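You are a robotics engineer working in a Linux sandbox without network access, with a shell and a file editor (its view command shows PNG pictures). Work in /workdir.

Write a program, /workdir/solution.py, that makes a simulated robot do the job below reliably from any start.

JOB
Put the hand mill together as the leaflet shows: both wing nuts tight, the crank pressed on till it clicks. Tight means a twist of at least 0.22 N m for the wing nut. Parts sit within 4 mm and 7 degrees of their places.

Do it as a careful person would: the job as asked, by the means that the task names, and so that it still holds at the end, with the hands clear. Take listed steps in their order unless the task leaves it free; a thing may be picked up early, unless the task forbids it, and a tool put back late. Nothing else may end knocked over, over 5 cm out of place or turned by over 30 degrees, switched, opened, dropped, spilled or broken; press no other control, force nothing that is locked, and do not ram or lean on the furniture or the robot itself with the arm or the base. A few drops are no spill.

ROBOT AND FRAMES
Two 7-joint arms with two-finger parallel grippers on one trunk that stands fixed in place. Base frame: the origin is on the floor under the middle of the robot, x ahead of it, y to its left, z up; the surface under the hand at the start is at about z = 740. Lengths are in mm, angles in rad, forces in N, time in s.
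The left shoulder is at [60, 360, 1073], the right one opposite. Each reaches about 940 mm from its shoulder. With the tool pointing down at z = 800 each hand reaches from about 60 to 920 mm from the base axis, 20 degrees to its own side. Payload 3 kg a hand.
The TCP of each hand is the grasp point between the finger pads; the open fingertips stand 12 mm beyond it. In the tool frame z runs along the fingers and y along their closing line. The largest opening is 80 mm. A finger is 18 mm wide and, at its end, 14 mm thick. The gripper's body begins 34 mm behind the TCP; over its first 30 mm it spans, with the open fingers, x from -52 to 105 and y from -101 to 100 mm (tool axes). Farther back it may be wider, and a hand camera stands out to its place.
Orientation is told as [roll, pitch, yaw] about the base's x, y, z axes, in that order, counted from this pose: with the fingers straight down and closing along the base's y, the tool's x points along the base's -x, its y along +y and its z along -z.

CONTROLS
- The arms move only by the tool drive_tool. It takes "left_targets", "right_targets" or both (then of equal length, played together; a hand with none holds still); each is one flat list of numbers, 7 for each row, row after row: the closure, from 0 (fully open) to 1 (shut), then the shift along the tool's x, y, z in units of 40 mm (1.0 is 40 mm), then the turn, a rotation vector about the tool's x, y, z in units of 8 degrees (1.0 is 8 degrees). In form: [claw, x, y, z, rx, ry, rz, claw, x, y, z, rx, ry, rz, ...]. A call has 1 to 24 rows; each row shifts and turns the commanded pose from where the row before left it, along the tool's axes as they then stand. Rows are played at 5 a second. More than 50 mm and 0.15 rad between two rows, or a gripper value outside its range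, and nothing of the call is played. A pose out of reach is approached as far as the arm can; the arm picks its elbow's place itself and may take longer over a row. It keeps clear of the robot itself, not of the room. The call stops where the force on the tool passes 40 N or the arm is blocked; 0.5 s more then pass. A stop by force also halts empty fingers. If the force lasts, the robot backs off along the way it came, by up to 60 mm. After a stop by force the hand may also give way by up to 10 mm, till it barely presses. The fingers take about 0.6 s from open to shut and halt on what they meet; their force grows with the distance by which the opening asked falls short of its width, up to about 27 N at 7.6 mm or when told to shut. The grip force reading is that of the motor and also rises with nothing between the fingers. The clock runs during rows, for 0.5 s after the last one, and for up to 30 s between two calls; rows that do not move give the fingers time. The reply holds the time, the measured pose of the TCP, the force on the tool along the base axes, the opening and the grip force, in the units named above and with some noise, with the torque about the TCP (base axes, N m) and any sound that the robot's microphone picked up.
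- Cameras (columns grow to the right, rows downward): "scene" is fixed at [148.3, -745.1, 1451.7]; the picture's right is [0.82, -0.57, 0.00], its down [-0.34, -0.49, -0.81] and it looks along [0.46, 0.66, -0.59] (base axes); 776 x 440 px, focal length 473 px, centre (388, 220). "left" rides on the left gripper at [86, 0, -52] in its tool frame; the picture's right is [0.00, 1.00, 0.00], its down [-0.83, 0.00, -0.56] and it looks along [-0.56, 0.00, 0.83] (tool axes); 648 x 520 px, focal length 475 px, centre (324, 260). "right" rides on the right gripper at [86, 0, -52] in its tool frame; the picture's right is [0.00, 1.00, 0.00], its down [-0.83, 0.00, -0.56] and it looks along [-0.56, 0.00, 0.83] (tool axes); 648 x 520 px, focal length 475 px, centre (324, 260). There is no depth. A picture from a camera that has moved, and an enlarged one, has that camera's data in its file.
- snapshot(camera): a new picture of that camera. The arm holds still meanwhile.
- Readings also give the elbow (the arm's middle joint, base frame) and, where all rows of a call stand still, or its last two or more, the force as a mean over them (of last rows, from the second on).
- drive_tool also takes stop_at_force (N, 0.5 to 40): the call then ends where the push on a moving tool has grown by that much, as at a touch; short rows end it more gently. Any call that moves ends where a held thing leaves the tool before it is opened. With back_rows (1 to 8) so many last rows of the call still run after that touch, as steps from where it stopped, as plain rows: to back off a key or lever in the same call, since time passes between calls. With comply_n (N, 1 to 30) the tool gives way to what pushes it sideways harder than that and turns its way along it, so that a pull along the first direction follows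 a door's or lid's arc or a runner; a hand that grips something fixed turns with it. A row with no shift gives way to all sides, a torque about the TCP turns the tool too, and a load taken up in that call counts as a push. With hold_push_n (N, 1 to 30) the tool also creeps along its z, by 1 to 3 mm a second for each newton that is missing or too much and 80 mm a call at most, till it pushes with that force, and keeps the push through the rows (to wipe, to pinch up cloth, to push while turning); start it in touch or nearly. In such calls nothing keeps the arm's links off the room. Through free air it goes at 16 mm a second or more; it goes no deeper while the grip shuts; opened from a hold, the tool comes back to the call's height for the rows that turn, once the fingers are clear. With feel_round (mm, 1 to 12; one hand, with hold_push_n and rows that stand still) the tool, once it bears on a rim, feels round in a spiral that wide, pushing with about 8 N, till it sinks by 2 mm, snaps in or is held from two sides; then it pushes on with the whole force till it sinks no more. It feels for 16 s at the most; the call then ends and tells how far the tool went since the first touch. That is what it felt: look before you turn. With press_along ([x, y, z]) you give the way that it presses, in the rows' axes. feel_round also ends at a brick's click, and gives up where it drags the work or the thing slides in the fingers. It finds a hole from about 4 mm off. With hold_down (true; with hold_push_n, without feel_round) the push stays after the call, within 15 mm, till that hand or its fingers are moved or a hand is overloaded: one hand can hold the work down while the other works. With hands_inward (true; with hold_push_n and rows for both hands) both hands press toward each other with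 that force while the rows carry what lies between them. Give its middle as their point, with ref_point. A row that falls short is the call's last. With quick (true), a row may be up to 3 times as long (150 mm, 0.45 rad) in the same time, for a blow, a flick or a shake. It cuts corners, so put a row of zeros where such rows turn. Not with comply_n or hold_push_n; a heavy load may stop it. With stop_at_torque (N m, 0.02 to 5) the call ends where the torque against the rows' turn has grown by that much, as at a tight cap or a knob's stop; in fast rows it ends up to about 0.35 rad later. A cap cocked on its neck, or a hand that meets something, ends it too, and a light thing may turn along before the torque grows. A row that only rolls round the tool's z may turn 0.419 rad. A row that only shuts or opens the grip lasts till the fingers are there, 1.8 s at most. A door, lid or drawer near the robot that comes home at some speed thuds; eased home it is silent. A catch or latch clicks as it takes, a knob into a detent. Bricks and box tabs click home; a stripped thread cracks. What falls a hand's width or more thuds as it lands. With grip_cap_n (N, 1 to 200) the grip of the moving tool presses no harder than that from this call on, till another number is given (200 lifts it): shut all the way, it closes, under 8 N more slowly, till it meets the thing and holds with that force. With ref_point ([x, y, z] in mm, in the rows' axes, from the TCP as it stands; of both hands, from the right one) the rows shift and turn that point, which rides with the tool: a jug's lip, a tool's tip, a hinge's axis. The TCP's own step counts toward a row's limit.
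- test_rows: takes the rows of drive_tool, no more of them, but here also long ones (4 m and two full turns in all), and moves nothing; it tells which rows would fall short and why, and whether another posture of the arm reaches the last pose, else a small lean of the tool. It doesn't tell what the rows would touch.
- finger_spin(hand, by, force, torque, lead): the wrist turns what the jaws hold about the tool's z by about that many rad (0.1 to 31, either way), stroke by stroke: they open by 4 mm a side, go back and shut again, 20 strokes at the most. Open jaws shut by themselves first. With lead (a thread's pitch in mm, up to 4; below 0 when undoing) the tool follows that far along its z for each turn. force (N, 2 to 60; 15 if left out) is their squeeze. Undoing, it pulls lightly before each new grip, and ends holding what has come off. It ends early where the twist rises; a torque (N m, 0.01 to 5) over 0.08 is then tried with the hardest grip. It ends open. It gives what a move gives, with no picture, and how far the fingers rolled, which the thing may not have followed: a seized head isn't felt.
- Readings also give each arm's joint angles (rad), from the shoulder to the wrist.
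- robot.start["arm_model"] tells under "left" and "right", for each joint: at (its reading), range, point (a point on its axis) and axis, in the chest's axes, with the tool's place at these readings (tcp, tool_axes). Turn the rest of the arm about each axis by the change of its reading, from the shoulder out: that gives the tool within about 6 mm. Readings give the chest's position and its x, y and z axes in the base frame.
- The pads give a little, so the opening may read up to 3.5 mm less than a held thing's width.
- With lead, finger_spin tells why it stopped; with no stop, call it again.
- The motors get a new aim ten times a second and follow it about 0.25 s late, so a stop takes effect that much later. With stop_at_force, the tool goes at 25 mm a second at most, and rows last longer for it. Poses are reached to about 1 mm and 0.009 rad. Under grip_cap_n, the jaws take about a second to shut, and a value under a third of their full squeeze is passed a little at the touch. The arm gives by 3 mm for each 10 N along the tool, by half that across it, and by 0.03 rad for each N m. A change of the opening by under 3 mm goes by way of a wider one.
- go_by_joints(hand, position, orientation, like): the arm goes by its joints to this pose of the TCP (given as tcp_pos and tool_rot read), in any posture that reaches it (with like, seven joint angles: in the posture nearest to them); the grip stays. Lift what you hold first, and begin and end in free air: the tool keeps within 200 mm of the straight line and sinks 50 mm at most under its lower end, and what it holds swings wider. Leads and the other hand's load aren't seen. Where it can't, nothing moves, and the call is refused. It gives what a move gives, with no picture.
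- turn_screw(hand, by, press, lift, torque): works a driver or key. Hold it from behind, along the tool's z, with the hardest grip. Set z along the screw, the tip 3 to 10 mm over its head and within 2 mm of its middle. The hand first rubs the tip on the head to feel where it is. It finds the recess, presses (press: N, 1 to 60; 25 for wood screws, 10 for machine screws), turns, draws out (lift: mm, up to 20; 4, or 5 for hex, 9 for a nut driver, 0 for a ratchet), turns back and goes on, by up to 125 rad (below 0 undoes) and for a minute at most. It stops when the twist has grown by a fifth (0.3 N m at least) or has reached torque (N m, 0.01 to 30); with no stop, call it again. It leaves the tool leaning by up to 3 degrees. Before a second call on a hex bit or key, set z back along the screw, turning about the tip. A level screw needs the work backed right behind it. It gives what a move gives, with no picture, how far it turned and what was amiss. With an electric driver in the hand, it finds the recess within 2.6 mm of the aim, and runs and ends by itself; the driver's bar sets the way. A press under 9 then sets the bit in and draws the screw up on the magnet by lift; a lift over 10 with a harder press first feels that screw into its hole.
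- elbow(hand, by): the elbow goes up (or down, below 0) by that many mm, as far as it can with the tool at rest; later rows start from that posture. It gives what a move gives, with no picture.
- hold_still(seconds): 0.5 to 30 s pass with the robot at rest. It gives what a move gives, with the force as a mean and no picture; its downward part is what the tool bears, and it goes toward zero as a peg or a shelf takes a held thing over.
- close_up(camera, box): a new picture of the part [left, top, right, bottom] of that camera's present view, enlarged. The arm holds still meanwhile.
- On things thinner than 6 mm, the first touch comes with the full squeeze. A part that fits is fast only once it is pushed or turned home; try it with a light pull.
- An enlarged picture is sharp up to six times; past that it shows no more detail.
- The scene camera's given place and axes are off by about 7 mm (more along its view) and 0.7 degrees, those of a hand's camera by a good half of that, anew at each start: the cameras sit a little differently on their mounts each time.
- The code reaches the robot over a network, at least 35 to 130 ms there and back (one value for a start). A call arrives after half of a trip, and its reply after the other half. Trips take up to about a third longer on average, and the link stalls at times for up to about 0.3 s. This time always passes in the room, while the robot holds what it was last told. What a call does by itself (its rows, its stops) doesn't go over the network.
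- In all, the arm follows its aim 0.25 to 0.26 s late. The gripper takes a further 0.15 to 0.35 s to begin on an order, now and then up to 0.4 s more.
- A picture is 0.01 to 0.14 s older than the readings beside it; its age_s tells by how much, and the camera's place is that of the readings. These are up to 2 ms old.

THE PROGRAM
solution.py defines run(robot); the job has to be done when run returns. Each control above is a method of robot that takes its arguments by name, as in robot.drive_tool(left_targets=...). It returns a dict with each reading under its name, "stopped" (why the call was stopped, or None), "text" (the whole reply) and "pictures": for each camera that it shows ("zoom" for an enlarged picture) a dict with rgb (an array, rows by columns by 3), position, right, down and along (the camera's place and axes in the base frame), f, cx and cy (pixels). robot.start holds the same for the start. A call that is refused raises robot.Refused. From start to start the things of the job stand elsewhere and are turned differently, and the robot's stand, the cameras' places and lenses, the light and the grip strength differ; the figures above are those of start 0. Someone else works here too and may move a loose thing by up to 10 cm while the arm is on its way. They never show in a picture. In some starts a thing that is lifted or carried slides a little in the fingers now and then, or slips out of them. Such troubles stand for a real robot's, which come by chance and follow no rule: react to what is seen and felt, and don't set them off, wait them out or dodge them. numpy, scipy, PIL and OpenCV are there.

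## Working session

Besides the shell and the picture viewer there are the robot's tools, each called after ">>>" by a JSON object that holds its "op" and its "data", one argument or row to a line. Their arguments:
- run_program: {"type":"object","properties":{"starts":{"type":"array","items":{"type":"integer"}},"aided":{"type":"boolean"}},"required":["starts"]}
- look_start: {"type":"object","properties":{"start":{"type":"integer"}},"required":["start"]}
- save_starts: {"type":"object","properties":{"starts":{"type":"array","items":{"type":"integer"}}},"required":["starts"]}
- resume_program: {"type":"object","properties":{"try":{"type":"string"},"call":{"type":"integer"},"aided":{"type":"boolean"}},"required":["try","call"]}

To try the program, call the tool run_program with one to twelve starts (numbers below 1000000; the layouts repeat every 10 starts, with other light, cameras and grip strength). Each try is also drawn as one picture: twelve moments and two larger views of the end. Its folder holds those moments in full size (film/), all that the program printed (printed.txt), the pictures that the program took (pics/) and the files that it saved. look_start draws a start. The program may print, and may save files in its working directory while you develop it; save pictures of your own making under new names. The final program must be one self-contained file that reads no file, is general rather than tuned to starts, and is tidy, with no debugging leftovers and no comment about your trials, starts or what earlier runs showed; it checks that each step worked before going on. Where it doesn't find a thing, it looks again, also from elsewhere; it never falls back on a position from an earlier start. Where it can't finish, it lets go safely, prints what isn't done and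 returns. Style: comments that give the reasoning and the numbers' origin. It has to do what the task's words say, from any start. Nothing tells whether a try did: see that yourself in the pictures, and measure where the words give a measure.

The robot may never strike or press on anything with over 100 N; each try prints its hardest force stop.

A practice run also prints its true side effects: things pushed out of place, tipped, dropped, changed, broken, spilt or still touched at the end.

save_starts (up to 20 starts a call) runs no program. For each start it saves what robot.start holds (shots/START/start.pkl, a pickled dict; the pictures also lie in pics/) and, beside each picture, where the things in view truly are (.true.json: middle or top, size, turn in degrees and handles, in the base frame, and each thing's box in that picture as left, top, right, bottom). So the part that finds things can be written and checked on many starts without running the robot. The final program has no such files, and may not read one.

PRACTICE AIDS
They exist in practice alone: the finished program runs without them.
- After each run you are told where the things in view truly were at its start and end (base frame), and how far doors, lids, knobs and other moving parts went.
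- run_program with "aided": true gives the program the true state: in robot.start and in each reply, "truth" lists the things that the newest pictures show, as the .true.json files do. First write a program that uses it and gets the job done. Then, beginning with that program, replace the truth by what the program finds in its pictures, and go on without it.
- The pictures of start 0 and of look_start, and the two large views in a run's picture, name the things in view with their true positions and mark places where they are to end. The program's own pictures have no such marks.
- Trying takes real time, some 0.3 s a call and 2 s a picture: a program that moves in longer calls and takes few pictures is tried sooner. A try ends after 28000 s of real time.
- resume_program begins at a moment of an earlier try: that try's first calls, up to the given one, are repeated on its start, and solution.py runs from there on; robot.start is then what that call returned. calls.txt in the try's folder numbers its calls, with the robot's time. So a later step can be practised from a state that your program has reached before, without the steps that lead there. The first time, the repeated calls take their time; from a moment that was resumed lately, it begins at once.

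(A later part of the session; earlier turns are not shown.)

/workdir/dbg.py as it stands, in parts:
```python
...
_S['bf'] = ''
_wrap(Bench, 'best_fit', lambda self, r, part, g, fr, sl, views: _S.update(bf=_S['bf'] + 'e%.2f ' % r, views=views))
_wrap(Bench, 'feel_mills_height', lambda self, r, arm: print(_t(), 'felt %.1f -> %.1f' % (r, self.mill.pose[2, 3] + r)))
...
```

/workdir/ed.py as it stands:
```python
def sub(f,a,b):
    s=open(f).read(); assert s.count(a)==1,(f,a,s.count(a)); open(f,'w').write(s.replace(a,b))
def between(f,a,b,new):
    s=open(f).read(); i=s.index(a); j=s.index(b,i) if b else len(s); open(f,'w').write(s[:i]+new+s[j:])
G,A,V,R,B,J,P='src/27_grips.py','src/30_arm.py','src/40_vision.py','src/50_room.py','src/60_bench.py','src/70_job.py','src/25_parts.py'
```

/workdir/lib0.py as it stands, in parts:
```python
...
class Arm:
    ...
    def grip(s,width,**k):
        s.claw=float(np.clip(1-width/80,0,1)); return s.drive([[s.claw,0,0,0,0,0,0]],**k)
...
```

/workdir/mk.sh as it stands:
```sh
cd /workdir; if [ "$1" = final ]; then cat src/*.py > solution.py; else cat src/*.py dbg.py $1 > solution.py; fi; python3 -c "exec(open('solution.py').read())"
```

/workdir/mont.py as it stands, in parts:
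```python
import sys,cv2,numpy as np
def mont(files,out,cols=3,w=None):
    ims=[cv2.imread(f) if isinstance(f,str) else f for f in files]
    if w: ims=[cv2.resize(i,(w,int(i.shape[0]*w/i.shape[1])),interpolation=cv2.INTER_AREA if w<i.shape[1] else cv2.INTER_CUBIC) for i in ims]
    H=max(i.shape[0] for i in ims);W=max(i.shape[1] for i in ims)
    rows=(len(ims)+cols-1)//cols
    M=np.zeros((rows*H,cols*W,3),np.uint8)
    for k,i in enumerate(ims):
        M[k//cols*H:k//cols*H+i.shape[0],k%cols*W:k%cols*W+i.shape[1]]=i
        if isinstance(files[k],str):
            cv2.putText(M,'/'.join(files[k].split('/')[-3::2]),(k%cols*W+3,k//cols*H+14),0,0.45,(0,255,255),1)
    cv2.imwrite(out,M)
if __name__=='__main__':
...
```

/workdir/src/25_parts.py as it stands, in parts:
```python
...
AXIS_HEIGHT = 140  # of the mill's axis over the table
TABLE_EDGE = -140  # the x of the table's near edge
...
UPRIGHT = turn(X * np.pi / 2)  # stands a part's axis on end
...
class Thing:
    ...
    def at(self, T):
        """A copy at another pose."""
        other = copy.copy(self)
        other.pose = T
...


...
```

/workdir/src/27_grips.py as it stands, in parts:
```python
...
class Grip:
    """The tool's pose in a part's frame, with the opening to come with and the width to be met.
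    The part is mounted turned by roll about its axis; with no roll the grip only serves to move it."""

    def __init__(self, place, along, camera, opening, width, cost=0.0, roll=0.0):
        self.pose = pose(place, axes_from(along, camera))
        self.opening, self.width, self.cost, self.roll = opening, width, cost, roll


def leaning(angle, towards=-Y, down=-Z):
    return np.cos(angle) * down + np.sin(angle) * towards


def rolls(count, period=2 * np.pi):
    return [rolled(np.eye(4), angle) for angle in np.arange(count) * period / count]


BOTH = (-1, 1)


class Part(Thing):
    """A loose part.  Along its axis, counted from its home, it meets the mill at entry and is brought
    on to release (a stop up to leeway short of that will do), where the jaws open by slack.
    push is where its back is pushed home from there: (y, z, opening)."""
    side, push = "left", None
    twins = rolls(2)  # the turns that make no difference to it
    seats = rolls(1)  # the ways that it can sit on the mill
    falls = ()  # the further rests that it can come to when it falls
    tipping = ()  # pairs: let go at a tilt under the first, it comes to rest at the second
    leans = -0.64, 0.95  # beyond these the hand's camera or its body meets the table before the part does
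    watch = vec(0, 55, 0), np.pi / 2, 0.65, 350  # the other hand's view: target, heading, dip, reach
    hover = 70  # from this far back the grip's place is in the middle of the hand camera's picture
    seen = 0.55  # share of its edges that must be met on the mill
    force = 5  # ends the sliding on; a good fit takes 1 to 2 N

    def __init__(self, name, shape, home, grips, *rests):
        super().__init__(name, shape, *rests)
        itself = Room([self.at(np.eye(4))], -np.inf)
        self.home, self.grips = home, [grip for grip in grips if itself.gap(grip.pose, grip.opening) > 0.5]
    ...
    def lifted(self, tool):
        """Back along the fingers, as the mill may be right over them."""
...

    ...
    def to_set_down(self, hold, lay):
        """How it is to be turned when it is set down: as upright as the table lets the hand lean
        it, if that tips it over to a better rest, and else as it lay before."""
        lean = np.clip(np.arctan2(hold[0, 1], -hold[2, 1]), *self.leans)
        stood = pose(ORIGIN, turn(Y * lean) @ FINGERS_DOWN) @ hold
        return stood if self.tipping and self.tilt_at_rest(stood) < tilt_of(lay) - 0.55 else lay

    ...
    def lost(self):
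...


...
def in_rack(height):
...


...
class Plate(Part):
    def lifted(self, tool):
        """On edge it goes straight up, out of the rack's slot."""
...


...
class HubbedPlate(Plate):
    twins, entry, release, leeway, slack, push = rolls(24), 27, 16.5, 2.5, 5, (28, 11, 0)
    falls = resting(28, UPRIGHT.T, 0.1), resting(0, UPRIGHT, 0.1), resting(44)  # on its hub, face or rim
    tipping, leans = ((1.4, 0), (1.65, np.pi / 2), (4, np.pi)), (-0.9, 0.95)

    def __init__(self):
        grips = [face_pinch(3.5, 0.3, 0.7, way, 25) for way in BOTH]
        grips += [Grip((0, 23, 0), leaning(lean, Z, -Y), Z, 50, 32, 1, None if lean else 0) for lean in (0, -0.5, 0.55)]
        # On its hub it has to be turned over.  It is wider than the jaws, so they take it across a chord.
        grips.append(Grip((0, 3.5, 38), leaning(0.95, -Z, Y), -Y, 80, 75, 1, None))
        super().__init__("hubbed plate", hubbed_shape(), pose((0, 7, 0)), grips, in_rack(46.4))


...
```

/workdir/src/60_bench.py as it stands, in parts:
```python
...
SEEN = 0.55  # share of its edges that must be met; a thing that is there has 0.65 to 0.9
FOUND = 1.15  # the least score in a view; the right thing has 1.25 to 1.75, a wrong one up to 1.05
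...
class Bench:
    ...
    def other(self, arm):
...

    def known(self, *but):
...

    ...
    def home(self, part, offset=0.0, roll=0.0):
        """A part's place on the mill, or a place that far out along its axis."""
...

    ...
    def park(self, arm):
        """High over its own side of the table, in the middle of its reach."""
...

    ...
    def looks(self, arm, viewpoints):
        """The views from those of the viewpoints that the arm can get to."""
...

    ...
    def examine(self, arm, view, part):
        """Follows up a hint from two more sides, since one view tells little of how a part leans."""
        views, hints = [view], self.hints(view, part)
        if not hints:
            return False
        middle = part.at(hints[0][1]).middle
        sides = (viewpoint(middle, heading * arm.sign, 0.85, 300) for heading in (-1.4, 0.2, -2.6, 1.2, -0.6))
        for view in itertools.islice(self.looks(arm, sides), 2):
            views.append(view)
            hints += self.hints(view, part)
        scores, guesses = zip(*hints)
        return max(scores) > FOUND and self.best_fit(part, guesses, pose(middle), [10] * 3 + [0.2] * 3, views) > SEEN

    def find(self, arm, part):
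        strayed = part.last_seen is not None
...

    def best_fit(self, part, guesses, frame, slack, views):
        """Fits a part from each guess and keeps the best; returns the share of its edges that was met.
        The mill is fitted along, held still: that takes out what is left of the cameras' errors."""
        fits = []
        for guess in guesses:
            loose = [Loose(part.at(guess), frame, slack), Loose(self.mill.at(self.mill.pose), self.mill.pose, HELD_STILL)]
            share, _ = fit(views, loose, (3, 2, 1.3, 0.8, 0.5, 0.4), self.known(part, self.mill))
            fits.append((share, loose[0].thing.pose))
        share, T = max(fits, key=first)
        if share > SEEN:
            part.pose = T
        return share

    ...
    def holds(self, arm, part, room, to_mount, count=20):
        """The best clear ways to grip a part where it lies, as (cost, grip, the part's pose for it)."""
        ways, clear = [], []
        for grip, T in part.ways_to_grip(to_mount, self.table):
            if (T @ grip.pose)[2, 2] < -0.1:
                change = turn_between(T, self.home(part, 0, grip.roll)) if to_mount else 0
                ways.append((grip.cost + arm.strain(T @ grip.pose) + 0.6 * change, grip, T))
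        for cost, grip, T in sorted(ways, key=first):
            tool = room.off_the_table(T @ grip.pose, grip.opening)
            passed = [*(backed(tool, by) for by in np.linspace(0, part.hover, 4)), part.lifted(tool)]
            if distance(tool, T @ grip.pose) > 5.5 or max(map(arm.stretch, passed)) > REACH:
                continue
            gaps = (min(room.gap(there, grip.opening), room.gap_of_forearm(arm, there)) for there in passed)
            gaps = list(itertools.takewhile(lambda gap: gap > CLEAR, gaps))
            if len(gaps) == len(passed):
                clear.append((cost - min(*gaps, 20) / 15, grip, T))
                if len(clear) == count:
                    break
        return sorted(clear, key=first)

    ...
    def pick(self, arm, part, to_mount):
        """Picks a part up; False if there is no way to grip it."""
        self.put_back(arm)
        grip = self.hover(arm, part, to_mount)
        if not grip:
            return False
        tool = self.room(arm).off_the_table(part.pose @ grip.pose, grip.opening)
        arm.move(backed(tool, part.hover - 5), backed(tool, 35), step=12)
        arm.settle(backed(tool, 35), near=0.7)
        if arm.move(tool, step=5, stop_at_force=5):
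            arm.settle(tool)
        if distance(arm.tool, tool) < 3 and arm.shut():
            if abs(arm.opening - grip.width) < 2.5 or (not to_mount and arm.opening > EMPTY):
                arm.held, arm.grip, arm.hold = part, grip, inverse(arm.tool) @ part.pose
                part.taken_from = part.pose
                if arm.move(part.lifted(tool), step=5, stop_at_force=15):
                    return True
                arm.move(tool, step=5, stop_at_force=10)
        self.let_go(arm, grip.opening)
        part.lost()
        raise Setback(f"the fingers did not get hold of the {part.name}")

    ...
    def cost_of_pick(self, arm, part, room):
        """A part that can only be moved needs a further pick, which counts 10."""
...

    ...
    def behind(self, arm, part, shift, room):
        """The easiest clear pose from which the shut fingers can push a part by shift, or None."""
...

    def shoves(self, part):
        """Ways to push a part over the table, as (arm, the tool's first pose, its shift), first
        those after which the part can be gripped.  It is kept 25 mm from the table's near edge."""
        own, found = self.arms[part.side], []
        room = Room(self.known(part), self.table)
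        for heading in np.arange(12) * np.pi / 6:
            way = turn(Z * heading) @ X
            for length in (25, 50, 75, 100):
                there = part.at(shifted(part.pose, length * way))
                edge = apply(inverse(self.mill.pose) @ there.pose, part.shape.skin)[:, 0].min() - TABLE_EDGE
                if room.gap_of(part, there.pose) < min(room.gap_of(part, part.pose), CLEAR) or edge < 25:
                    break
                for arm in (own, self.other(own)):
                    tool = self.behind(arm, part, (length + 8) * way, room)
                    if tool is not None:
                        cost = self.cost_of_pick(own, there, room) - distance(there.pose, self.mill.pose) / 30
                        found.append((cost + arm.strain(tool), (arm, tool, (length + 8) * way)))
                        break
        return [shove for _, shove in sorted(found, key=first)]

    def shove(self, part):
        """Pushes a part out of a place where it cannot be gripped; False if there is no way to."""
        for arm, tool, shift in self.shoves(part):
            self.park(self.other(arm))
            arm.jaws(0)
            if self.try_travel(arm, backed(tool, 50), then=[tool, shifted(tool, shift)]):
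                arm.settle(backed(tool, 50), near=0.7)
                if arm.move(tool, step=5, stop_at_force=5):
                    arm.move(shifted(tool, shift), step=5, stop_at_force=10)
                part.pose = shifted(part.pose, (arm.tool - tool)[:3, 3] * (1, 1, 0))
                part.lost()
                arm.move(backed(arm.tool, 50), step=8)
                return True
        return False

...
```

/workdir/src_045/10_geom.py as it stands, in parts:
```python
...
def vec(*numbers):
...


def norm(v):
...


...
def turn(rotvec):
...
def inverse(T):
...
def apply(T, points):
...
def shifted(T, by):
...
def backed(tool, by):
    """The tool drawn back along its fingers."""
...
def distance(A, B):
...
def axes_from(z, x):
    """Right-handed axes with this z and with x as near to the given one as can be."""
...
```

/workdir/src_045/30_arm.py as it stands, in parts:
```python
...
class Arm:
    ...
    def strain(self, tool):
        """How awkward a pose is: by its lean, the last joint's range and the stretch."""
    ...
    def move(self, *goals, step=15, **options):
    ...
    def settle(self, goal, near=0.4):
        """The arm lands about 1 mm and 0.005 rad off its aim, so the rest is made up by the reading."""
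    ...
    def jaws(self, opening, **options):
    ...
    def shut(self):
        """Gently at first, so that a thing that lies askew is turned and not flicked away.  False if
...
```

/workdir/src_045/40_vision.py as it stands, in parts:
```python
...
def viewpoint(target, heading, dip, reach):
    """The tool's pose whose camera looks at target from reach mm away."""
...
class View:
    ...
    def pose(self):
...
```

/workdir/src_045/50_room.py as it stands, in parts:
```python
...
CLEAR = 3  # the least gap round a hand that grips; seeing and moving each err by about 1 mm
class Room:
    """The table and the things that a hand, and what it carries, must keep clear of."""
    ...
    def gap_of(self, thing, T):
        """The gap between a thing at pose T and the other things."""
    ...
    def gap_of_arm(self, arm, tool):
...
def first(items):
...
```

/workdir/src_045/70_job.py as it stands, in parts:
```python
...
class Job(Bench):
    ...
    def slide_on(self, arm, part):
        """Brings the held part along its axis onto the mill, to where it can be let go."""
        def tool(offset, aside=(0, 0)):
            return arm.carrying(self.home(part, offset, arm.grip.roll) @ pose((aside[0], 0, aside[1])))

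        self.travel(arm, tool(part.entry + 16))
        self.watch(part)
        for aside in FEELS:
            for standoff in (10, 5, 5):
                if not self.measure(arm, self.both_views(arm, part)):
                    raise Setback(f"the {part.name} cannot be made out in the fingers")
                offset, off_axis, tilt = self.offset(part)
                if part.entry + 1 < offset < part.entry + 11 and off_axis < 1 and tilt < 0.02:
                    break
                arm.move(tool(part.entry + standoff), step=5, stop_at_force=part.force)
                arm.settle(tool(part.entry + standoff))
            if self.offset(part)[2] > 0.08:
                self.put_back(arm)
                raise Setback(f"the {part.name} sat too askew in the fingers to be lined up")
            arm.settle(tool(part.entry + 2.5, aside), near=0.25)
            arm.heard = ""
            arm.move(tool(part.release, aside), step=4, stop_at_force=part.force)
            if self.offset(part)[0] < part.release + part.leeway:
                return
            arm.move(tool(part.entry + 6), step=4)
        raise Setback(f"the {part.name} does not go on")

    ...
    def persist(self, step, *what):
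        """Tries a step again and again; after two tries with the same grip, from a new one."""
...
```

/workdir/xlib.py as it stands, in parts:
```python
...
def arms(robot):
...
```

View /workdir/m.jpg

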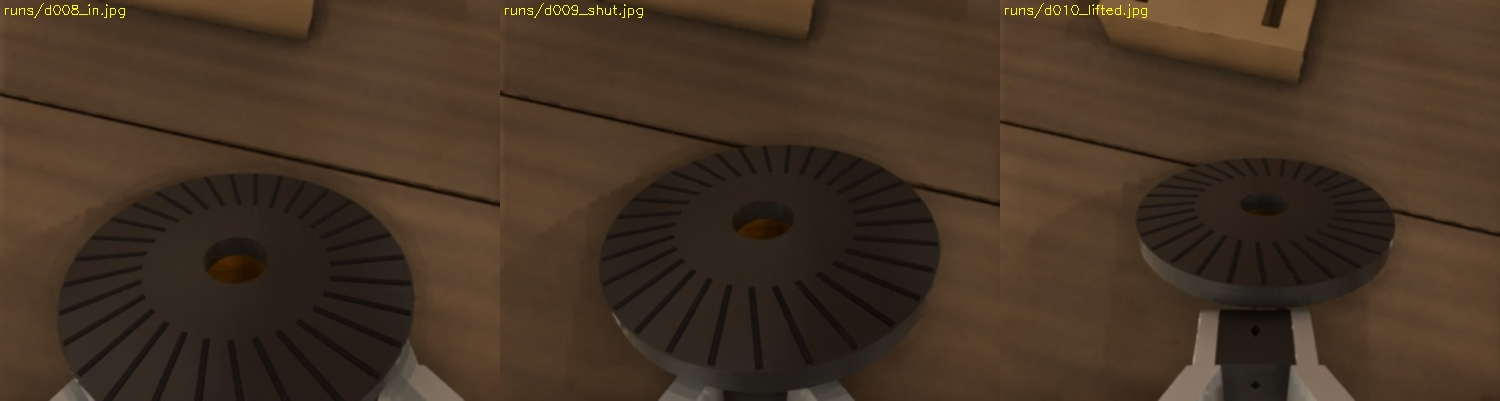

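```bash
cd /workdir && python3 - <<'E'
from ed import *
sub(G,'''    The part is mounted turned by roll about its axis; with no roll the grip only serves to move it."""

    def __init__(self, place, along, camera, opening, width, cost=0.0, roll=0.0):
        self.pose = pose(place, axes_from(along, camera))
        self.opening, self.width, self.cost, self.roll = opening, width, cost, roll
''','''    The part is mounted turned by roll about its axis; with no roll the grip only serves to move it."""

    def __init__(self, place, along, camera, opening, width, cost=0.0, roll=0.0):
        self.pose = self.final = pose(place, axes_from(along, camera))
        self.opening, self.width, self.cost, self.roll = opening, width, cost, roll
        self.further = []  # the tool's steps before the jaws shut, which tip the part till the tool is at final


class Scoop(Grip):
    """For the hubbed plate when it stands on its hub.  It is wider than the jaws, so the fingertips go
    under its rim, lift that till the far side meets the table, and slide down its back to the hub."""

    def __init__(self):
        super().__init__((0, 12, 47.5), leaning(0.85, -Z, Y), -Y, 46, 32, 1, None)
        self.further = [inverse(self.pose) @ shifted(self.pose, vec(0, -up, -on)) for up, on in ((31, 21), (5, 53))]
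        self.final = pose((0, 17.5, 9), axes_from(-Z, -Y))
''')
sub(G,"    leans = -0.64, 0.95  # beyond these the hand's camera or its body meets the table before the part does\n","")
sub(G,'''        lean = np.clip(np.arctan2(hold[0, 1], -hold[2, 1]), *self.leans)
''','''        lean = np.clip(np.arctan2(hold[0, 1], -hold[2, 1]), -0.64, 0.95)  # then its camera or body is at the table
''')
sub(G,"    tipping, leans = ((1.4, 0), (1.65, np.pi / 2), (4, np.pi)), (-0.9, 0.95)\n","    tipping = (1.4, 0), (1.65, np.pi / 2), (4, np.pi)\n")
between(G,"        # On its hub it has to be turned over.","        super().__init__(\"hubbed plate\"","")
sub(G,'pose((0, 7, 0)), grips, in_rack(46.4))','pose((0, 7, 0)), [*grips, Scoop()], in_rack(46.4))')
sub(B,'''            passed = [*(backed(tool, by) for by in np.linspace(0, part.hover, 4)), part.lifted(tool)]
''','''            passed = [backed(tool, by) for by in np.linspace(0, part.hover, 4)]
            passed += [*(tool @ step for step in grip.further), part.lifted(tool)]
''')
sub(B,'''            arm.settle(tool)
        if distance(arm.tool, tool) < 3 and arm.shut():
''','''            arm.settle(tool)
            if grip.further:
                *lifted, tool = (tool @ step for step in grip.further)
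                arm.move(*lifted, tool, step=3, stop_at_force=5)
                part.pose = tool @ inverse(grip.final)
        if distance(arm.tool, tool) < 3 and arm.shut():
''')
E
cat > x_res.py <<'E'


def _assemble(self):
    self.mill.pose = pose((650, -30, 880))
    for p in self.parts[:2]: p.pose = self.home(p); p.on_mill = p.done = True
    self.rack.pose = pose((910, 278, 787.4))
    self.parts[3].pose = pose((746, 64, 750), turn(Z * 1.67)) @ pose(-self.parts[3].shape.middle)
    for p, c in zip(self.parts[4:6], ((717, 133), (593, 109))): p.pose = pose((*c, 740), UPRIGHT)
    for arm in self.arms.values(): arm.jaws(80); arm.move(shifted(arm.tool, Z * 60))
    arm = self.arms['left']; self.park(arm)
    v = next(self.looks(arm, [viewpoint(vec(650, -60, 880), -1.2, 0.9, 350)]))
    self.persist(self.find_mill, [v])
    p = self.parts[2]; p.pose = pose((730, 253, 768), UPRIGHT.T); p.lost()
    self.persist(self.mount, p)
Job.assemble = _assemble
E
sh mk.sh x_res.py; sed -n '/def pick/,/def let_go/p' src/60_bench.py
```

```text
    def pick(self, arm, part, to_mount):
        """Picks a part up; False if there is no way to grip it."""
        self.put_back(arm)
        grip = self.hover(arm, part, to_mount)
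        if not grip:
            return False
        tool = self.room(arm).off_the_table(part.pose @ grip.pose, grip.opening)
        arm.move(backed(tool, part.hover - 5), backed(tool, 35), step=12)
        arm.settle(backed(tool, 35), near=0.7)
        if arm.move(tool, step=5, stop_at_force=5):
            arm.settle(tool)
            if grip.further:
                *lifted, tool = (tool @ step for step in grip.further)
                arm.move(*lifted, tool, step=3, stop_at_force=5)
                part.pose = tool @ inverse(grip.final)
        if distance(arm.tool, tool) < 3 and arm.shut():
            if abs(arm.opening - grip.width) < 2.5 or (not to_mount and arm.opening > EMPTY):
                arm.held, arm.grip, arm.hold = part, grip, inverse(arm.tool) @ part.pose
                part.taken_from = part.pose
                if arm.move(part.lifted(tool), step=5, stop_at_force=15):
                    return True
                arm.move(tool, step=5, stop_at_force=10)
        self.let_go(arm, grip.opening)
        part.lost()
        raise Setback(f"the fingers did not get hold of the {part.name}")

    def let_go(self, arm, opening):
```

>>> {"op": "resume_program", "data": {
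  "try": "046_start62",
  "call": 273,
  "aided": true
}}

```text
start 62: the program ran to its end; ended at 709 s after 261 calls; force stops 0; side effects: none; picture: runs/050_start62/film.png
truly, at the start (base frame, mm): mill auger middle [611.0, 302.0, 758.0], turned -32.0 degrees; eared grinding plate middle [910.0, 278.0, 787.0], turned 0.0 degrees; hubbed grinding plate middle [910.0, 353.0, 786.0], turned 121.0 degrees; mill bridge middle [746.0, 64.0, 750.0], turned 96.0 degrees; mill hopper middle [809.0, -251.0, 782.0], turned 15.0 degrees; wing nut middle [717.0, 133.0, 751.0], turned 10.0 degrees; wing nut middle [593.0, 109.0, 751.0], turned -99.0 degrees; mill crank middle [589.0, -306.0, 752.0], turned 177.0 degrees
truly, at the end (base frame, mm): mill auger middle [650.0, -79.0, 879.0], turned 2.0 degrees; eared grinding plate middle [650.0, -26.0, 879.0], turned 100.0 degrees; hubbed grinding plate middle [651.0, -9.0, 878.0], turned -180.0 degrees; mill bridge middle [746.0, 64.0, 750.0], turned 96.0 degrees; mill hopper middle [921.0, -100.0, 772.0], turned -113.0 degrees; wing nut middle [717.0, 133.0, 751.0], turned 10.0 degrees; mill crank middle [589.0, -306.0, 752.0], turned 177.0 degrees
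Trying again: the hubbed plate sat too askew in the fingers to be lined up.
Trying again: the fingers did not get hold of the hubbed plate.
Trying again: the fingers did not get hold of the hubbed plate.
Not done: bridge, wing nut, wing nut, crank, hopper
```

```bash
cd /workdir; cut -c1-220 runs/050_start62/log.txt; ls runs/050_start62 | head -80
```

```text
[ 368 #9] saw mill [650.9 -53.7 835.7] s1.38  1
[ 418 #47]    touch left left [ 0.3  0.4 -9.7] F [ 1.   0.5 -0.1] w 0.0
[ 421 #49] felt 1.7 -> 880.0
[ 421 #49] mill [649.6 -29.7 880. ] [1.  1.  3.8] e0.78 [array([-1.5,  1. , -0.7, -1.7, -0.6,  1.4]), array([ 2.3, -2.3, -0.7,  5.5,  5.6,  0.9])]
[ 421 #49] LOST hubbed plate [730. 253. 754.] [([730.0, 253.0, 754.0], 180, 95.0)]
[ 435 #59] examine hubbed plate True s1.76 e0.76  [729.7 252.6 753.7] tilt 180  err[-0.3 -0.4 -0.3] tilt180 [2, 3, 4]
[ 435 #59] pick hubbed plate False 79.9 
      reach: left hand would fall short: (row 15: joint 2, 7 at its end (1 is at the shoulder); short by 7.0 mm and 0.157 r
[ 444 #68] saw hubbed plate [730.3 253.  753.8] s1.75  err[ 0.3  0.  -0.2] tilt180 5
[ 464 #81] pick hubbed plate True 29.2 5
[ 464 #82]  held hubbed plate e0.64 e0.86  slide [ 0.4  2.4 26.1] [606.7 -31.5  -4.1] rel [ 80.4 265.3 -94.7] [-966.8   22.9  -57.6]  err[ 0.4 -0.1  0. ] tilt146 [6]
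[ 470 #85]  held hubbed plate e0.86  slide [ 0.3  2.8 26.1] [604.3 -30.6  -5.1] rel [ 68.8 323.1 -67.4] [  388.5  -440.4 -1534. ]  err[ 0.2 -0.2 -0.1] tilt60 [7]
[ 478 #92]    touch left left [ 0.   0.6 -3.5] F [-1.1  0.3 -2.9] w 29.2
[ 481 #94] put down
[ 485 #98] no hubbed plate s0.48 8
[ 485 #98] LOST hubbed plate [716.  300.  754.3] [([695.0, 303.0, 754.0], 0, 156.0)]
[ 501 #108] examine hubbed plate True s1.74 e0.74  [694.4 303.4 753.9] tilt 0  err[-0.6  0.4 -0.1] tilt0 [9, 10, 11]
[ 509 #112] saw hubbed plate [694.8 302.7 754. ] s1.80  err[-0.2 -0.3  0. ] tilt0 12
[ 524 #126] pick hubbed plate True 31.9 2
[ 535 #133]  held hubbed plate e0.52 e0.61  slide [ -0.2  -0.3 -13.3] [330.2  -4.8 -17.5] rel [  0.6  41.9 -13.3] [329.1   4.8 -19.5]  err[-0.7 -0.6 -3.7] tilt54 [13, 14]
[ 542 #141]  held hubbed plate e0.66 e0.85  slide [ -0.1   2.5 -13.4] [629.7 -10.9  -4. ] rel [-0.3 39.8 -0.5] [299.1   1.8  11.7]  err[-0.1  0.5 -0.3] tilt73 [15, 16]
     [ 542 #142] STOP stopped in row 3 (left hand): the arm was blocked (hand on something outside); the commanded pose is now the measured one ['the left wrist leant on something, up to 41 N'] [ 0.8  0.2 -3.1] [649.6  3
[ 545 #142]    touch left left [ -0.2  -4.7 -17. ] F [ 0.8  0.2 -3.1] w 29.6
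     [ 545 #143] STOP stopped in row 3 (left hand): the arm was blocked; the commanded pose is now the measured one ['the left wrist leant on something, up to 55 N'] [ 0.1 -0.4 -3.2] [651.6  37.5 906.9] 29.6
[ 547 #143]    touch left left [ -2.1  -2.8 -24.6] F [ 0.1 -0.4 -3.2] w 29.6
[ 547 #145]  held hubbed plate e0.85  slide [ -0.1   2.6 -13.6] [634.5 -11.   -3.8] rel [ 2.6 35.9 24.1] [158.9 -12.6  16.8]  err[-0.2  1.  -0.6] tilt81 [17, 18]
     [ 547 #146] STOP stopped in row 3 (left hand): the arm was blocked (hand on something outside); the commanded pose is now the measured one ['the left wrist leant on something, up to 29 N'] [ 0.4 -0.3 -3.1] [651.4  3
[ 548 #146]    touch left left [ -2.   -2.4 -23.9] F [ 0.4 -0.3 -3.1] w 29.6
     [ 548 #147] STOP stopped in row 2 (left hand): the arm was blocked (hand on something outside); the commanded pose is now the measured one ['the left wrist leant on something, up to 39 N'] [ 0.6  0.1 -4.7] [652.8  3
[ 549 #147]    touch left left [ -3.   -2.  -20.9] F [ 0.6  0.1 -4.7] w 29.6
     [ 549 #149] STOP None ['the left wrist leant on something, up to 20 N'] [-0.3  0.2 -2.8] [648.4 304.4 797.9] 29.6
[ 554 #150]  held hubbed plate e0.84  slide [  0.3   2.2 -13.5] [636.6  -8.8  -5.8] rel [  -0.2  325.4 -107.1] [1550.5 -266.  -271.7]  err[ 0.2 -0.2  0.2] tilt1 [19]
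[ 560 #154]    touch left left [ 1.   0.1 -4.2] F [ 0.2 -0.1 -3.3] w 29.6
[ 563 #156] put down
Trying again: the hubbed plate sat too askew in the fingers to be lined up.
[ 565 #159] saw hubbed plate [647.1 299.6 754.3] s1.80  err[ 0.1 -1.4  0.3] tilt0 20
[ 580 #170] LOST hubbed plate [647.1 299.6 754.3] [([647.0, 301.0, 754.0], 0, 138.0)]
Trying again: the fingers did not get hold of the hubbed plate.
[ 601 #184] examine hubbed plate True s1.75 e0.75  [646.3 301.  754. ] tilt 0  err[-0.7 -0.   0. ] tilt0 [21, 22, 23]
[ 625 #200] LOST hubbed plate [646.3 301.  754. ] [([646.0, 301.0, 754.0], 0, 139.0)]
Trying again: the fingers did not get hold of the hubbed plate.
[ 640 #210] examine hubbed plate True s1.74 e0.75  [645.8 301.2 754. ] tilt 0  err[-0.2  0.2 -0. ] tilt0 [24, 25, 26]
[ 660 #223] pick hubbed plate True 29.1 2
[ 671 #230]  held hubbed plate e0.86  slide [-0.2 -1.4 -2.3] [53.  -7.3 -2.1] rel [-1.1 43.7 -2.4] [56.9  4.6 -4. ]  err[-0.7 -0.1 -0.5] tilt87 [27, 28]
[ 672 #233]  held hubbed plate e0.86  slide [-0.3 -1.5 -2.2] [54.2 -7.1  0.3] rel [-0.1 36.7  0. ] [ 4.6 -4.   2.9]  err[-0.7  0.   0.2] tilt90 [29, 30]
[ 678 #239] on hubbed plate [16.1  0.6  4.5]
[ 698 #251]    touch left left [-1.3 -4.7  0.5] F [0.  1.5 0.4] w 0.0
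[ 701 #253] pushed hubbed plate [0. 0. 0.]
[ 701 #255]  inspect hubbed plate e0.83  [-0.1  1.8  4.2]  err[-0.7  0.2  0.5] tilt90 [31, 32]
[ 701 #255] == DONE hubbed plate real 463
Not done: bridge, wing nut, wing nut, crank, hopper
calls.txt
d001_mill.jpg
d002_exhubbedplate.jpg
d003_exhubbedplate.jpg
d004_exhubbedplate.jpg
d005_hubbedplate.jpg
d006_heldhubbedplate.jpg
d007_heldhubbedplate.jpg
d008_nohubbedplate.jpg
d009_exhubbedplate.jpg
d010_exhubbedplate.jpg
d011_exhubbedplate.jpg
d012_hubbedplate.jpg
d013_heldhubbedplate.jpg
d014_heldhubbedplate.jpg
d015_heldhubbedplate.jpg
d016_heldhubbedplate.jpg
d017_heldhubbedplate.jpg
d018_heldhubbedplate.jpg
d019_heldhubbedplate.jpg
d020_hubbedplate.jpg
d021_exhubbedplate.jpg
d022_exhubbedplate.jpg
d023_exhubbedplate.jpg
d024_exhubbedplate.jpg
d025_exhubbedplate.jpg
d026_exhubbedplate.jpg
d027_heldhubbedplate.jpg
d028_heldhubbedplate.jpg
d029_heldhubbedplate.jpg
d030_heldhubbedplate.jpg
d031_insphubbedplate.jpg
d032_insphubbedplate.jpg
film
film.png
log.txt
pics
printed.txt
solution.py
```

```bash
cd /workdir && grep -h "pick .* True" runs/04[0-9]_start*/log.txt runs/03[3-9]_start*/log.txt | sed 's/.*pick //' | awk '{n=$1; if ($2!="True") n=n" "$2; w=$(NF-1); g=$NF; k=n" g"g; c[k]++; if(!(k in mn)||w<mn[k])mn[k]=w; if(!(k in mx)||w>mx[k])mx[k]=w} END{for(k in c) print k, c[k], mn[k], mx[k]}' | sort; grep -c "leant" runs/0[34][0-9]_start*/log.txt | grep -v ":0"; python3 mont.py m.jpg 3 500 runs/050_start62/d006*.jpg runs/050_start62/d007*.jpg runs/050_start62/d01[3-6]*.jpg
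```

```text
auger g1 41 35.7 36.2
bridge g0 30 18.8 19.6
bridge g1 2 19.2 19.3
bridge g2 7 19.0 19.5
bridge g4 1 19.0 19.0
crank g1 19 23.1 23.9
crank g3 5 8.8 9.0
eared plate g0 40 6.6 7.4
eared plate g3 1 6.8 6.8
hopper g0 26 2.1 4.8
hopper g1 3 2.0 4.5
hopper g2 4 32.6 33.6
hopper g5 1 32.8 32.8
hubbed plate g0 41 6.6 7.2
wing nut g0 153 13.6 14.7
wing nut g1 93 6.8 36.5
wing nut g12 7 3.3 35.9
wing nut g2 1 34.9 34.9
wing nut g5 65 12.0 35.5
wing nut g6 1 34.2 34.2
runs/037_start79/log.txt:4
```

View /workdir/m.jpg

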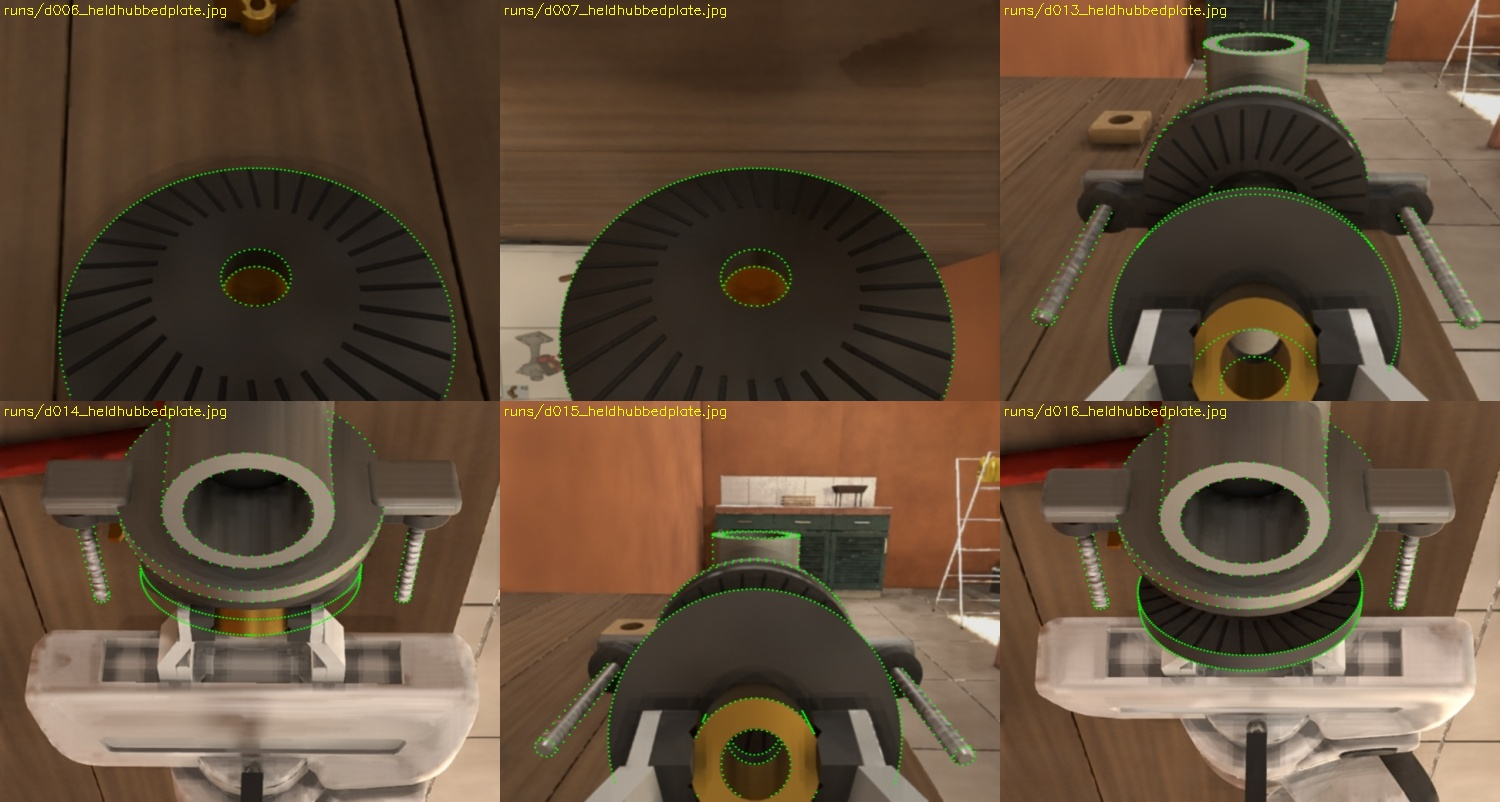

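```bash
cd /workdir && python3 - <<'E'
from ed import *
sub(G,"-Y, 46, 32, 1, None)","-Y, 46, 30.5, 1, None)")
sub(G,'''        grips += [Grip((0, 23, 0), leaning(lean, Z, -Y), Z, 50, 32, 1, None if lean else 0) for lean in (0, -0.5, 0.55)]
''','''        # Lying flat, by its hub; that is 32 mm wide, and the pads give by up to 3.
        grips += [Grip((0, 23, 0), leaning(lean, Z, -Y), Z, 50, 30.5, 1, None if lean else 0) for lean in (0, -0.5, 0.55)]
''')
sub(J,'''                    break
                arm.move(tool(part.entry + standoff), step=5, stop_at_force=part.force)
''','''                    break
                if tilt > 0.08 and self.room(arm).gap_of_arm(arm, tool(part.entry + standoff)) < 1:
                    break
                arm.move(tool(part.entry + standoff), step=5, stop_at_force=part.force)
''')
sub(B,'''        scores, guesses = zip(*hints)
        return max(scores) > FOUND and self.best_fit(part, guesses, pose(middle), [10] * 3 + [0.2] * 3, views) > SEEN
''','''        scores, guesses = zip(*hints)
        least = 0.45  # lying over, a part turns some of its creases from the light
        return max(scores) > FOUND and self.best_fit(part, guesses, pose(middle), [10] * 3 + [0.2] * 3, views, least) > least
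''')
sub(B,"def best_fit(self, part, guesses, frame, slack, views):","def best_fit(self, part, guesses, frame, slack, views, least=SEEN):")
sub(B,'''        if share > SEEN:
            part.pose = T
''','''        if share > least:
            part.pose = T
''')
sub('dbg.py',"lambda self, r, part, g, fr, sl, views:","lambda self, r, part, g, fr, sl, views, *a:")
between(B,"    def shoves(self, part):","    def shove(self, part):",'''    def shoves(self, part):
        """Ways to push a part to a better place, as (arm, the tool's first pose, its shift), the best
        first.  The part is kept 25 mm from the table's near edge."""
        own, room, found = self.arms[part.side], Room(self.known(part), self.table), []
        handy = apply(self.mill.pose, (40, 280 * own.sign, -AXIS_HEIGHT))

        def cost(there):
            return self.cost_of_pick(own, there, room) + norm(there.middle - handy) / 30

        now = cost(part)
        for heading in np.arange(12) * np.pi / 6:
            way = turn(Z * heading) @ X
            for length in (25, 50, 75, 100):
                there = part.at(shifted(part.pose, length * way))
                edge = apply(inverse(self.mill.pose) @ there.pose, part.shape.skin)[:, 0].min() - TABLE_EDGE
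                if room.gap_of(part, there.pose) < min(room.gap_of(part, part.pose), CLEAR) or edge < 25:
                    break
                then = cost(there)
                for arm in (own, self.other(own)) if then < now else ():
                    tool = self.behind(arm, part, (length + 8) * way, room)
                    if tool is not None:
                        found.append((then + arm.strain(tool), (arm, tool, (length + 8) * way)))
                        break
        return [shove for _, shove in sorted(found, key=first)]

''')
E
grep -v "reach:\|touch\|held" runs/045_start121/log.txt | cut -c1-200 | head -60; cat t24.py
```

```text
[   0 #0] saw mill [ 648.4 -152.4  832.6] s1.56  1
[  48 #40] felt 1.8 -> 880.1
[  48 #40] mill [ 649.8 -129.7  880.1] [ 1.6 -0.8  3.4] e0.81 [array([-2.4,  2.2,  3.1,  0.1, -2.8,  2.3]), array([-4.3,  3.9, -6.5,  0.7,  2.1,  2. ])]
[  70 #59] survey leaflet [1041 -118  873]; block [ 841 -509  750]; rack [913 211 752]; auger [680 191 758]; eared plate [912 178 787]; hubbed plate [910 253 786]; bridge [649  -6 750]; wing nut [608 
[  77 #65] saw wing nut [606.4 -60.4 750.4] s1.71  2
[  93 #80] pick wing nut True 35.5 1
[ 105 #89] put down
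[ 113 #95] saw crank [ 595.2 -394.2  752.5] s1.51  5
[ 123 #102] pick crank True 9.0 3
[ 137 #115] put down
[ 141 #119] saw auger [679.2 192.4 758.2] s1.60  8
[ 154 #128] pick auger True 36.0 1
[ 178 #150] on auger [31.6  0.5  3.3]
[ 194 #163] pushed auger [0. 0. 0.]
[ 194 #165]  inspect auger e0.78  [1.3 0.4 5.8]  [13, 14]
[ 194 #165] == DONE auger real 233
[ 199 #169] saw eared plate [909.6 178.5 787.4] s1.66  15
[ 217 #183] pick eared plate True 7.1 0
[ 232 #200] on eared plate [35.9  1.1  8.7]
[ 250 #211] pushed eared plate [0. 0. 0.]
[ 250 #213]  inspect eared plate e0.80  [0.  1.1 2.7]  [20, 21]
[ 250 #213] == DONE eared plate real 300
[ 256 #217] saw hubbed plate [909.5 251.4 786.5] s1.69  22
[ 269 #228] pick hubbed plate True 7.1 0
[ 288 #247] on hubbed plate [17.1  0.4  4.4]
[ 303 #258] pushed hubbed plate [0. 0. 0.]
[ 303 #260]  inspect hubbed plate e0.83  [-0.1  1.9  4.5]  [27, 28]
[ 303 #260] == DONE hubbed plate real 360
[ 308 #264] saw bridge [648.1  -4.2 749.9] s1.45  29
[ 328 #279] pick bridge True 19.4 0
     [ 328 #281] STOP None ['heard: thud'] [0.1 0.8 0.1] [589.8 -37.2 885. ] 9.8
Trying again: the bridge cannot be made out in the fingers.
[ 333 #285] LOST bridge [649.2 -33.6 880.7] []
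Trying again: the bridge slipped out of the fingers.
[ 358 #299] examine bridge True s1.69 e0.70  [646.1 -48.4 749.5] tilt 90  [32, 33, 34]
[ 368 #303] no bridge s0.75 35
[ 368 #303] LOST bridge [646.1 -48.4 749.5] []
[ 383 #313] examine bridge True s1.67 e0.72  [734.1 -91.2 749.7] tilt 90  [36, 37, 38]
[ 383 #313] pick bridge False 79.5 
[ 388 #315] pick bridge False 79.5 
[ 392 #317] pick bridge False 79.3 
Trying again: the bridge lies where it cannot be gripped.
[ 392 #317] pick bridge False 79.5 
[ 393 #319] pick bridge False 79.5 
[ 394 #321] pick bridge False 79.3 
Trying again: the bridge lies where it cannot be gripped.
[ 396 #325] pick bridge False 79.5 
[ 397 #327] pick bridge False 79.5 
[ 398 #329] pick bridge False 79.3 
Trying again: the bridge lies where it cannot be gripped.
[ 398 #329] pick bridge False 79.5 
[ 398 #331] pick bridge False 79.5 
[ 400 #333] pick bridge False 79.3 
Trying again: the bridge lies where it cannot be gripped.
[ 401 #337] pick bridge False 79.5 
[ 402 #339] pick bridge False 79.5 
[ 403 #341] pick bridge False 79.3 
Trying again: the bridge lies where it cannot be gripped.
[ 403 #341] pick bridge False 79.5 
[ 404 #343] pick bridge False 79.5 
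exec(open('off.py').read())
from multiprocessing import Pool
def setup(s,k):
    j=world(s)
    for q in j.parts[:k]: q.pose=j.home(q,0,np.pi/2*isinstance(q,Crank)); q.on_mill=q.done=True
    return j,j.parts[k]
def one(a):
    s,k,r,n,mode=a; rng=np.random.default_rng(n)
    j,p=setup(s,k); rests=(*p.rests,*p.falls)
    arm=j.arms[p.side]; room=j.room(arm,p); rest,per=rests[r]; m0=p.middle; T0=p.pose
    for _ in range(400):
        if mode=='moved':
            a=rng.uniform(0,7); T=pose(m0+rng.uniform(50,100)*vec(np.cos(a),np.sin(a),0),turn(Z*rng.uniform(-.4,.4)))@shifted(T0,-m0)
        else:
            c=(j.home(p,p.entry+10)@pose(p.shape.middle))[:3,3]
            c=c[:2]+rng.normal(0,35,2) if mode=='mill' else m0[:2]+(c[:2]-m0[:2])*rng.uniform(0,1)+rng.normal(0,30,2)
            yaw=rng.uniform(0,7) if k!=3 and k!=0 else rng.normal(0,.35)
            T=pose((*c,740),turn(Z*yaw))@shifted(rest,-apply(rest,p.shape.middle)*(1,1,0))
        if room.gap_of(p,T)>4 and apply(T,p.shape.skin)[:,0].min()>j.mill.pose[0,3]-135: break
    p.pose=T; xy=p.middle-j.mill.pose[:3,3]
    def ok(a,m,*b): return [(c,g) for c,g,T in j.holds(a,p,j.room(a,p,*b),m) if abs(swing_and_twist((T@g.pose)[:3,:3],a.easy_yaw)[1]-a.easy_yaw)<2.7]
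    if ok(arm,True): return 'direct',xy
    for a in (arm,j.other(arm)):
        if ok(a,False): return ('own' if a is arm else 'other'),xy
    for q in j.parts[max(k+1,3):]: q.pose=None
    if ok(arm,False) or ok(j.other(arm),False): return 'neighbour',xy
    for rep in (1,2,3):
        t0=time.time(); S=j.shoves(p)
        if not S: return 'none',xy
        p.pose=shifted(p.pose,S[0][2]-8*unit(S[0][2]))
        if ok(arm,False) or ok(j.other(arm),False): return 'shove%d'%rep,xy
    return 'stuck',xy
if __name__=='__main__':
    import collections
    cases=eval(sys.argv[1]); N=int(sys.argv[2])
    with Pool(2) as P:
        for mode,k,r in cases:
            t0=time.time(); R=P.map(one,[(n%10,k,r,n+100*r,mode) for n in range(N)])
            print(mode,k,r,dict(collections.Counter(x[0] for x in R)),'none:',[np.round(x[1][:2]).astype(int).tolist() for x in R if x[0] in ('none','stuck')][:10],'%.0fs'%(time.time()-t0),flush=True)
```

```bash
cd /workdir && python3 - <<'E'
from ed import *
sub(B,"least = 0.45  # lying over, a part turns some of its creases from the light","least = 0.45  # a hopper on its side or its mouth meets only 0.5 to 0.6 of its edges")
E
cat > x_res.py <<'E'


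def _assemble(self):
    self.mill.pose = pose(MILL)
    for p in self.parts[:K]: p.pose = self.home(p, 0, np.pi / 2 * isinstance(p, Crank)); p.on_mill = p.done = True
    for arm in self.arms.values(): arm.jaws(80); arm.move(shifted(arm.tool, Z * 60))
    arm = self.arms['left']; self.park(arm)
    v = next(self.looks(arm, [viewpoint(vec(*MILL) - 30 * Y, -1.2, 0.9, 350)]))
    self.persist(self.find_mill, [v])
    sight = self.sight; p = self.parts[K]
    self.sight = lambda view, thing, **k: thing in self.parts[:K + 1] or sight(view, thing, **k)
    p.pose = pose(LAST)
    self.persist(self.survey); del self.sight
    self.rack.pose = pose(RACK); p.lost()
    for q in self.parts[K:K + N]: self.persist(self.mount, q)
Job.assemble = _assemble
E
(echo "MILL=(650,-130,880); K=3; N=1; LAST=(734,-110,750); RACK=(912,178,787.4)"; cat x_res.py) > x.py; sh mk.sh x.py; timeout 500 python3 t24.py "[('mill',3,0),('moved',3,0)]" 20
```

```text
mill 3 0 {'direct': 17, 'shove1': 2, 'own': 1} none: [] 15s
moved 3 0 {'direct': 20} none: [] 2s
```

>>> {"op": "resume_program", "data": {
  "try": "045_start121",
  "call": 313,
  "aided": true
}}

```text
start 121: the program ran to its end; ended at 546 s after 118 calls; force stops 0; side effects: none; picture: runs/051_start121/film.png
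truly, at the start (base frame, mm): mill auger middle [680.0, 192.0, 758.0], turned 24.0 degrees; eared grinding plate middle [910.0, 178.0, 787.0], turned 0.0 degrees; hubbed grinding plate middle [910.0, 253.0, 786.0], turned 121.0 degrees; mill bridge middle [648.0, -4.0, 750.0], turned 90.0 degrees; mill hopper middle [775.0, -390.0, 782.0], turned 115.0 degrees; wing nut middle [780.0, 205.0, 751.0], turned -25.0 degrees; wing nut middle [606.0, -60.0, 751.0], turned 26.0 degrees; mill crank middle [596.0, -394.0, 752.0], turned 179.0 degrees
truly, at the end (base frame, mm): mill auger middle [650.0, -179.0, 879.0], turned 2.0 degrees; eared grinding plate middle [650.0, -126.0, 879.0], turned 88.0 degrees; hubbed grinding plate middle [650.0, -109.0, 878.0], turned 0.0 degrees; mill bridge middle [805.0, -101.0, 750.0], turned 68.0 degrees; mill hopper middle [775.0, -390.0, 782.0], turned 115.0 degrees; wing nut middle [780.0, 205.0, 751.0], turned -25.0 degrees; wing nut middle [610.0, 79.0, 751.0], turned 25.0 degrees; mill crank middle [612.0, -500.0, 752.0], turned 179.0 degrees
Trying again: the bridge had to be pushed.
Trying again: the bridge cannot be got at.
Stopped: the bridge cannot be got at.
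Not done: bridge, wing nut, wing nut, crank, hopper
```

```bash
cd /workdir; cut -c1-240 runs/051_start121/log.txt; ls runs/051_start121 | head -40
```

```text
[ 396 #9] saw mill [ 651.8 -152.3  836.4] s1.34  1
[ 443 #47]    touch left left [ 0.2 -0.4 -8.9] F [-0.4  0.9  1.4] w 0.0
[ 446 #49] felt 0.9 -> 880.3
[ 446 #49] mill [ 649.7 -129.8  880.3] [ 1.  -0.1 -2.2] e0.76 [array([-1.1,  1.8,  3. , -1.8, -7.3,  6.6]), array([-3. ,  4.2, -6.5,  1.7, -2. ,  5.8])]
[ 466 #68] survey leaflet [1042 -120  874]; rack [652 -94 844]; auger [ 650 -179  880]; eared plate [ 650 -126  880]; hubbed plate [ 650 -109  880]; bridge [734 -89 750]; wing nut [610  78 751]; wing nut [782 204 751]; crank [ 611 -501  753
[ 466 #68] LOST bridge [734. -89. 750.] [([735.0, -91.0, 750.0], 90, 73.0)]
[ 478 #78] examine bridge True s1.70 e0.71  [734.4 -91.7 749.9] tilt 91  err[-0.6 -0.7 -0.1] tilt90 [2, 3, 4]
[ 478 #78] pick bridge False 80.0 
[ 482 #80] pick bridge False 80.0 
[ 486 #82] pick bridge False 79.6 
[ 510 #90] LOST bridge [816.6 -91.8 749.9] [([805.0, -101.0, 750.0], 90, 68.0)]
[ 512 #91] shove bridge True
Trying again: the bridge had to be pushed.
[ 524 #101] examine bridge True s1.69 e0.73  [ 805.1 -102.8  749.6] tilt 91  err[ 0.1 -1.8 -0.4] tilt90 [5, 6, 7]
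[ 524 #101] pick bridge False 79.4 
[ 526 #103] pick bridge False 79.4 
[ 531 #105] pick bridge False 79.6 
[ 531 #105] shove bridge False
Trying again: the bridge cannot be got at.
[ 538 #109] pick bridge False 79.4 
[ 539 #111] pick bridge False 79.4 
[ 540 #113] pick bridge False 79.6 
[ 540 #113] shove bridge False
Stopped: the bridge cannot be got at.
Not done: bridge, wing nut, wing nut, crank, hopper
calls.txt
d001_mill.jpg
d002_exbridge.jpg
d003_exbridge.jpg
d004_exbridge.jpg
d005_exbridge.jpg
d006_exbridge.jpg
d007_exbridge.jpg
film
film.png
log.txt
pics
printed.txt
solution.py
```

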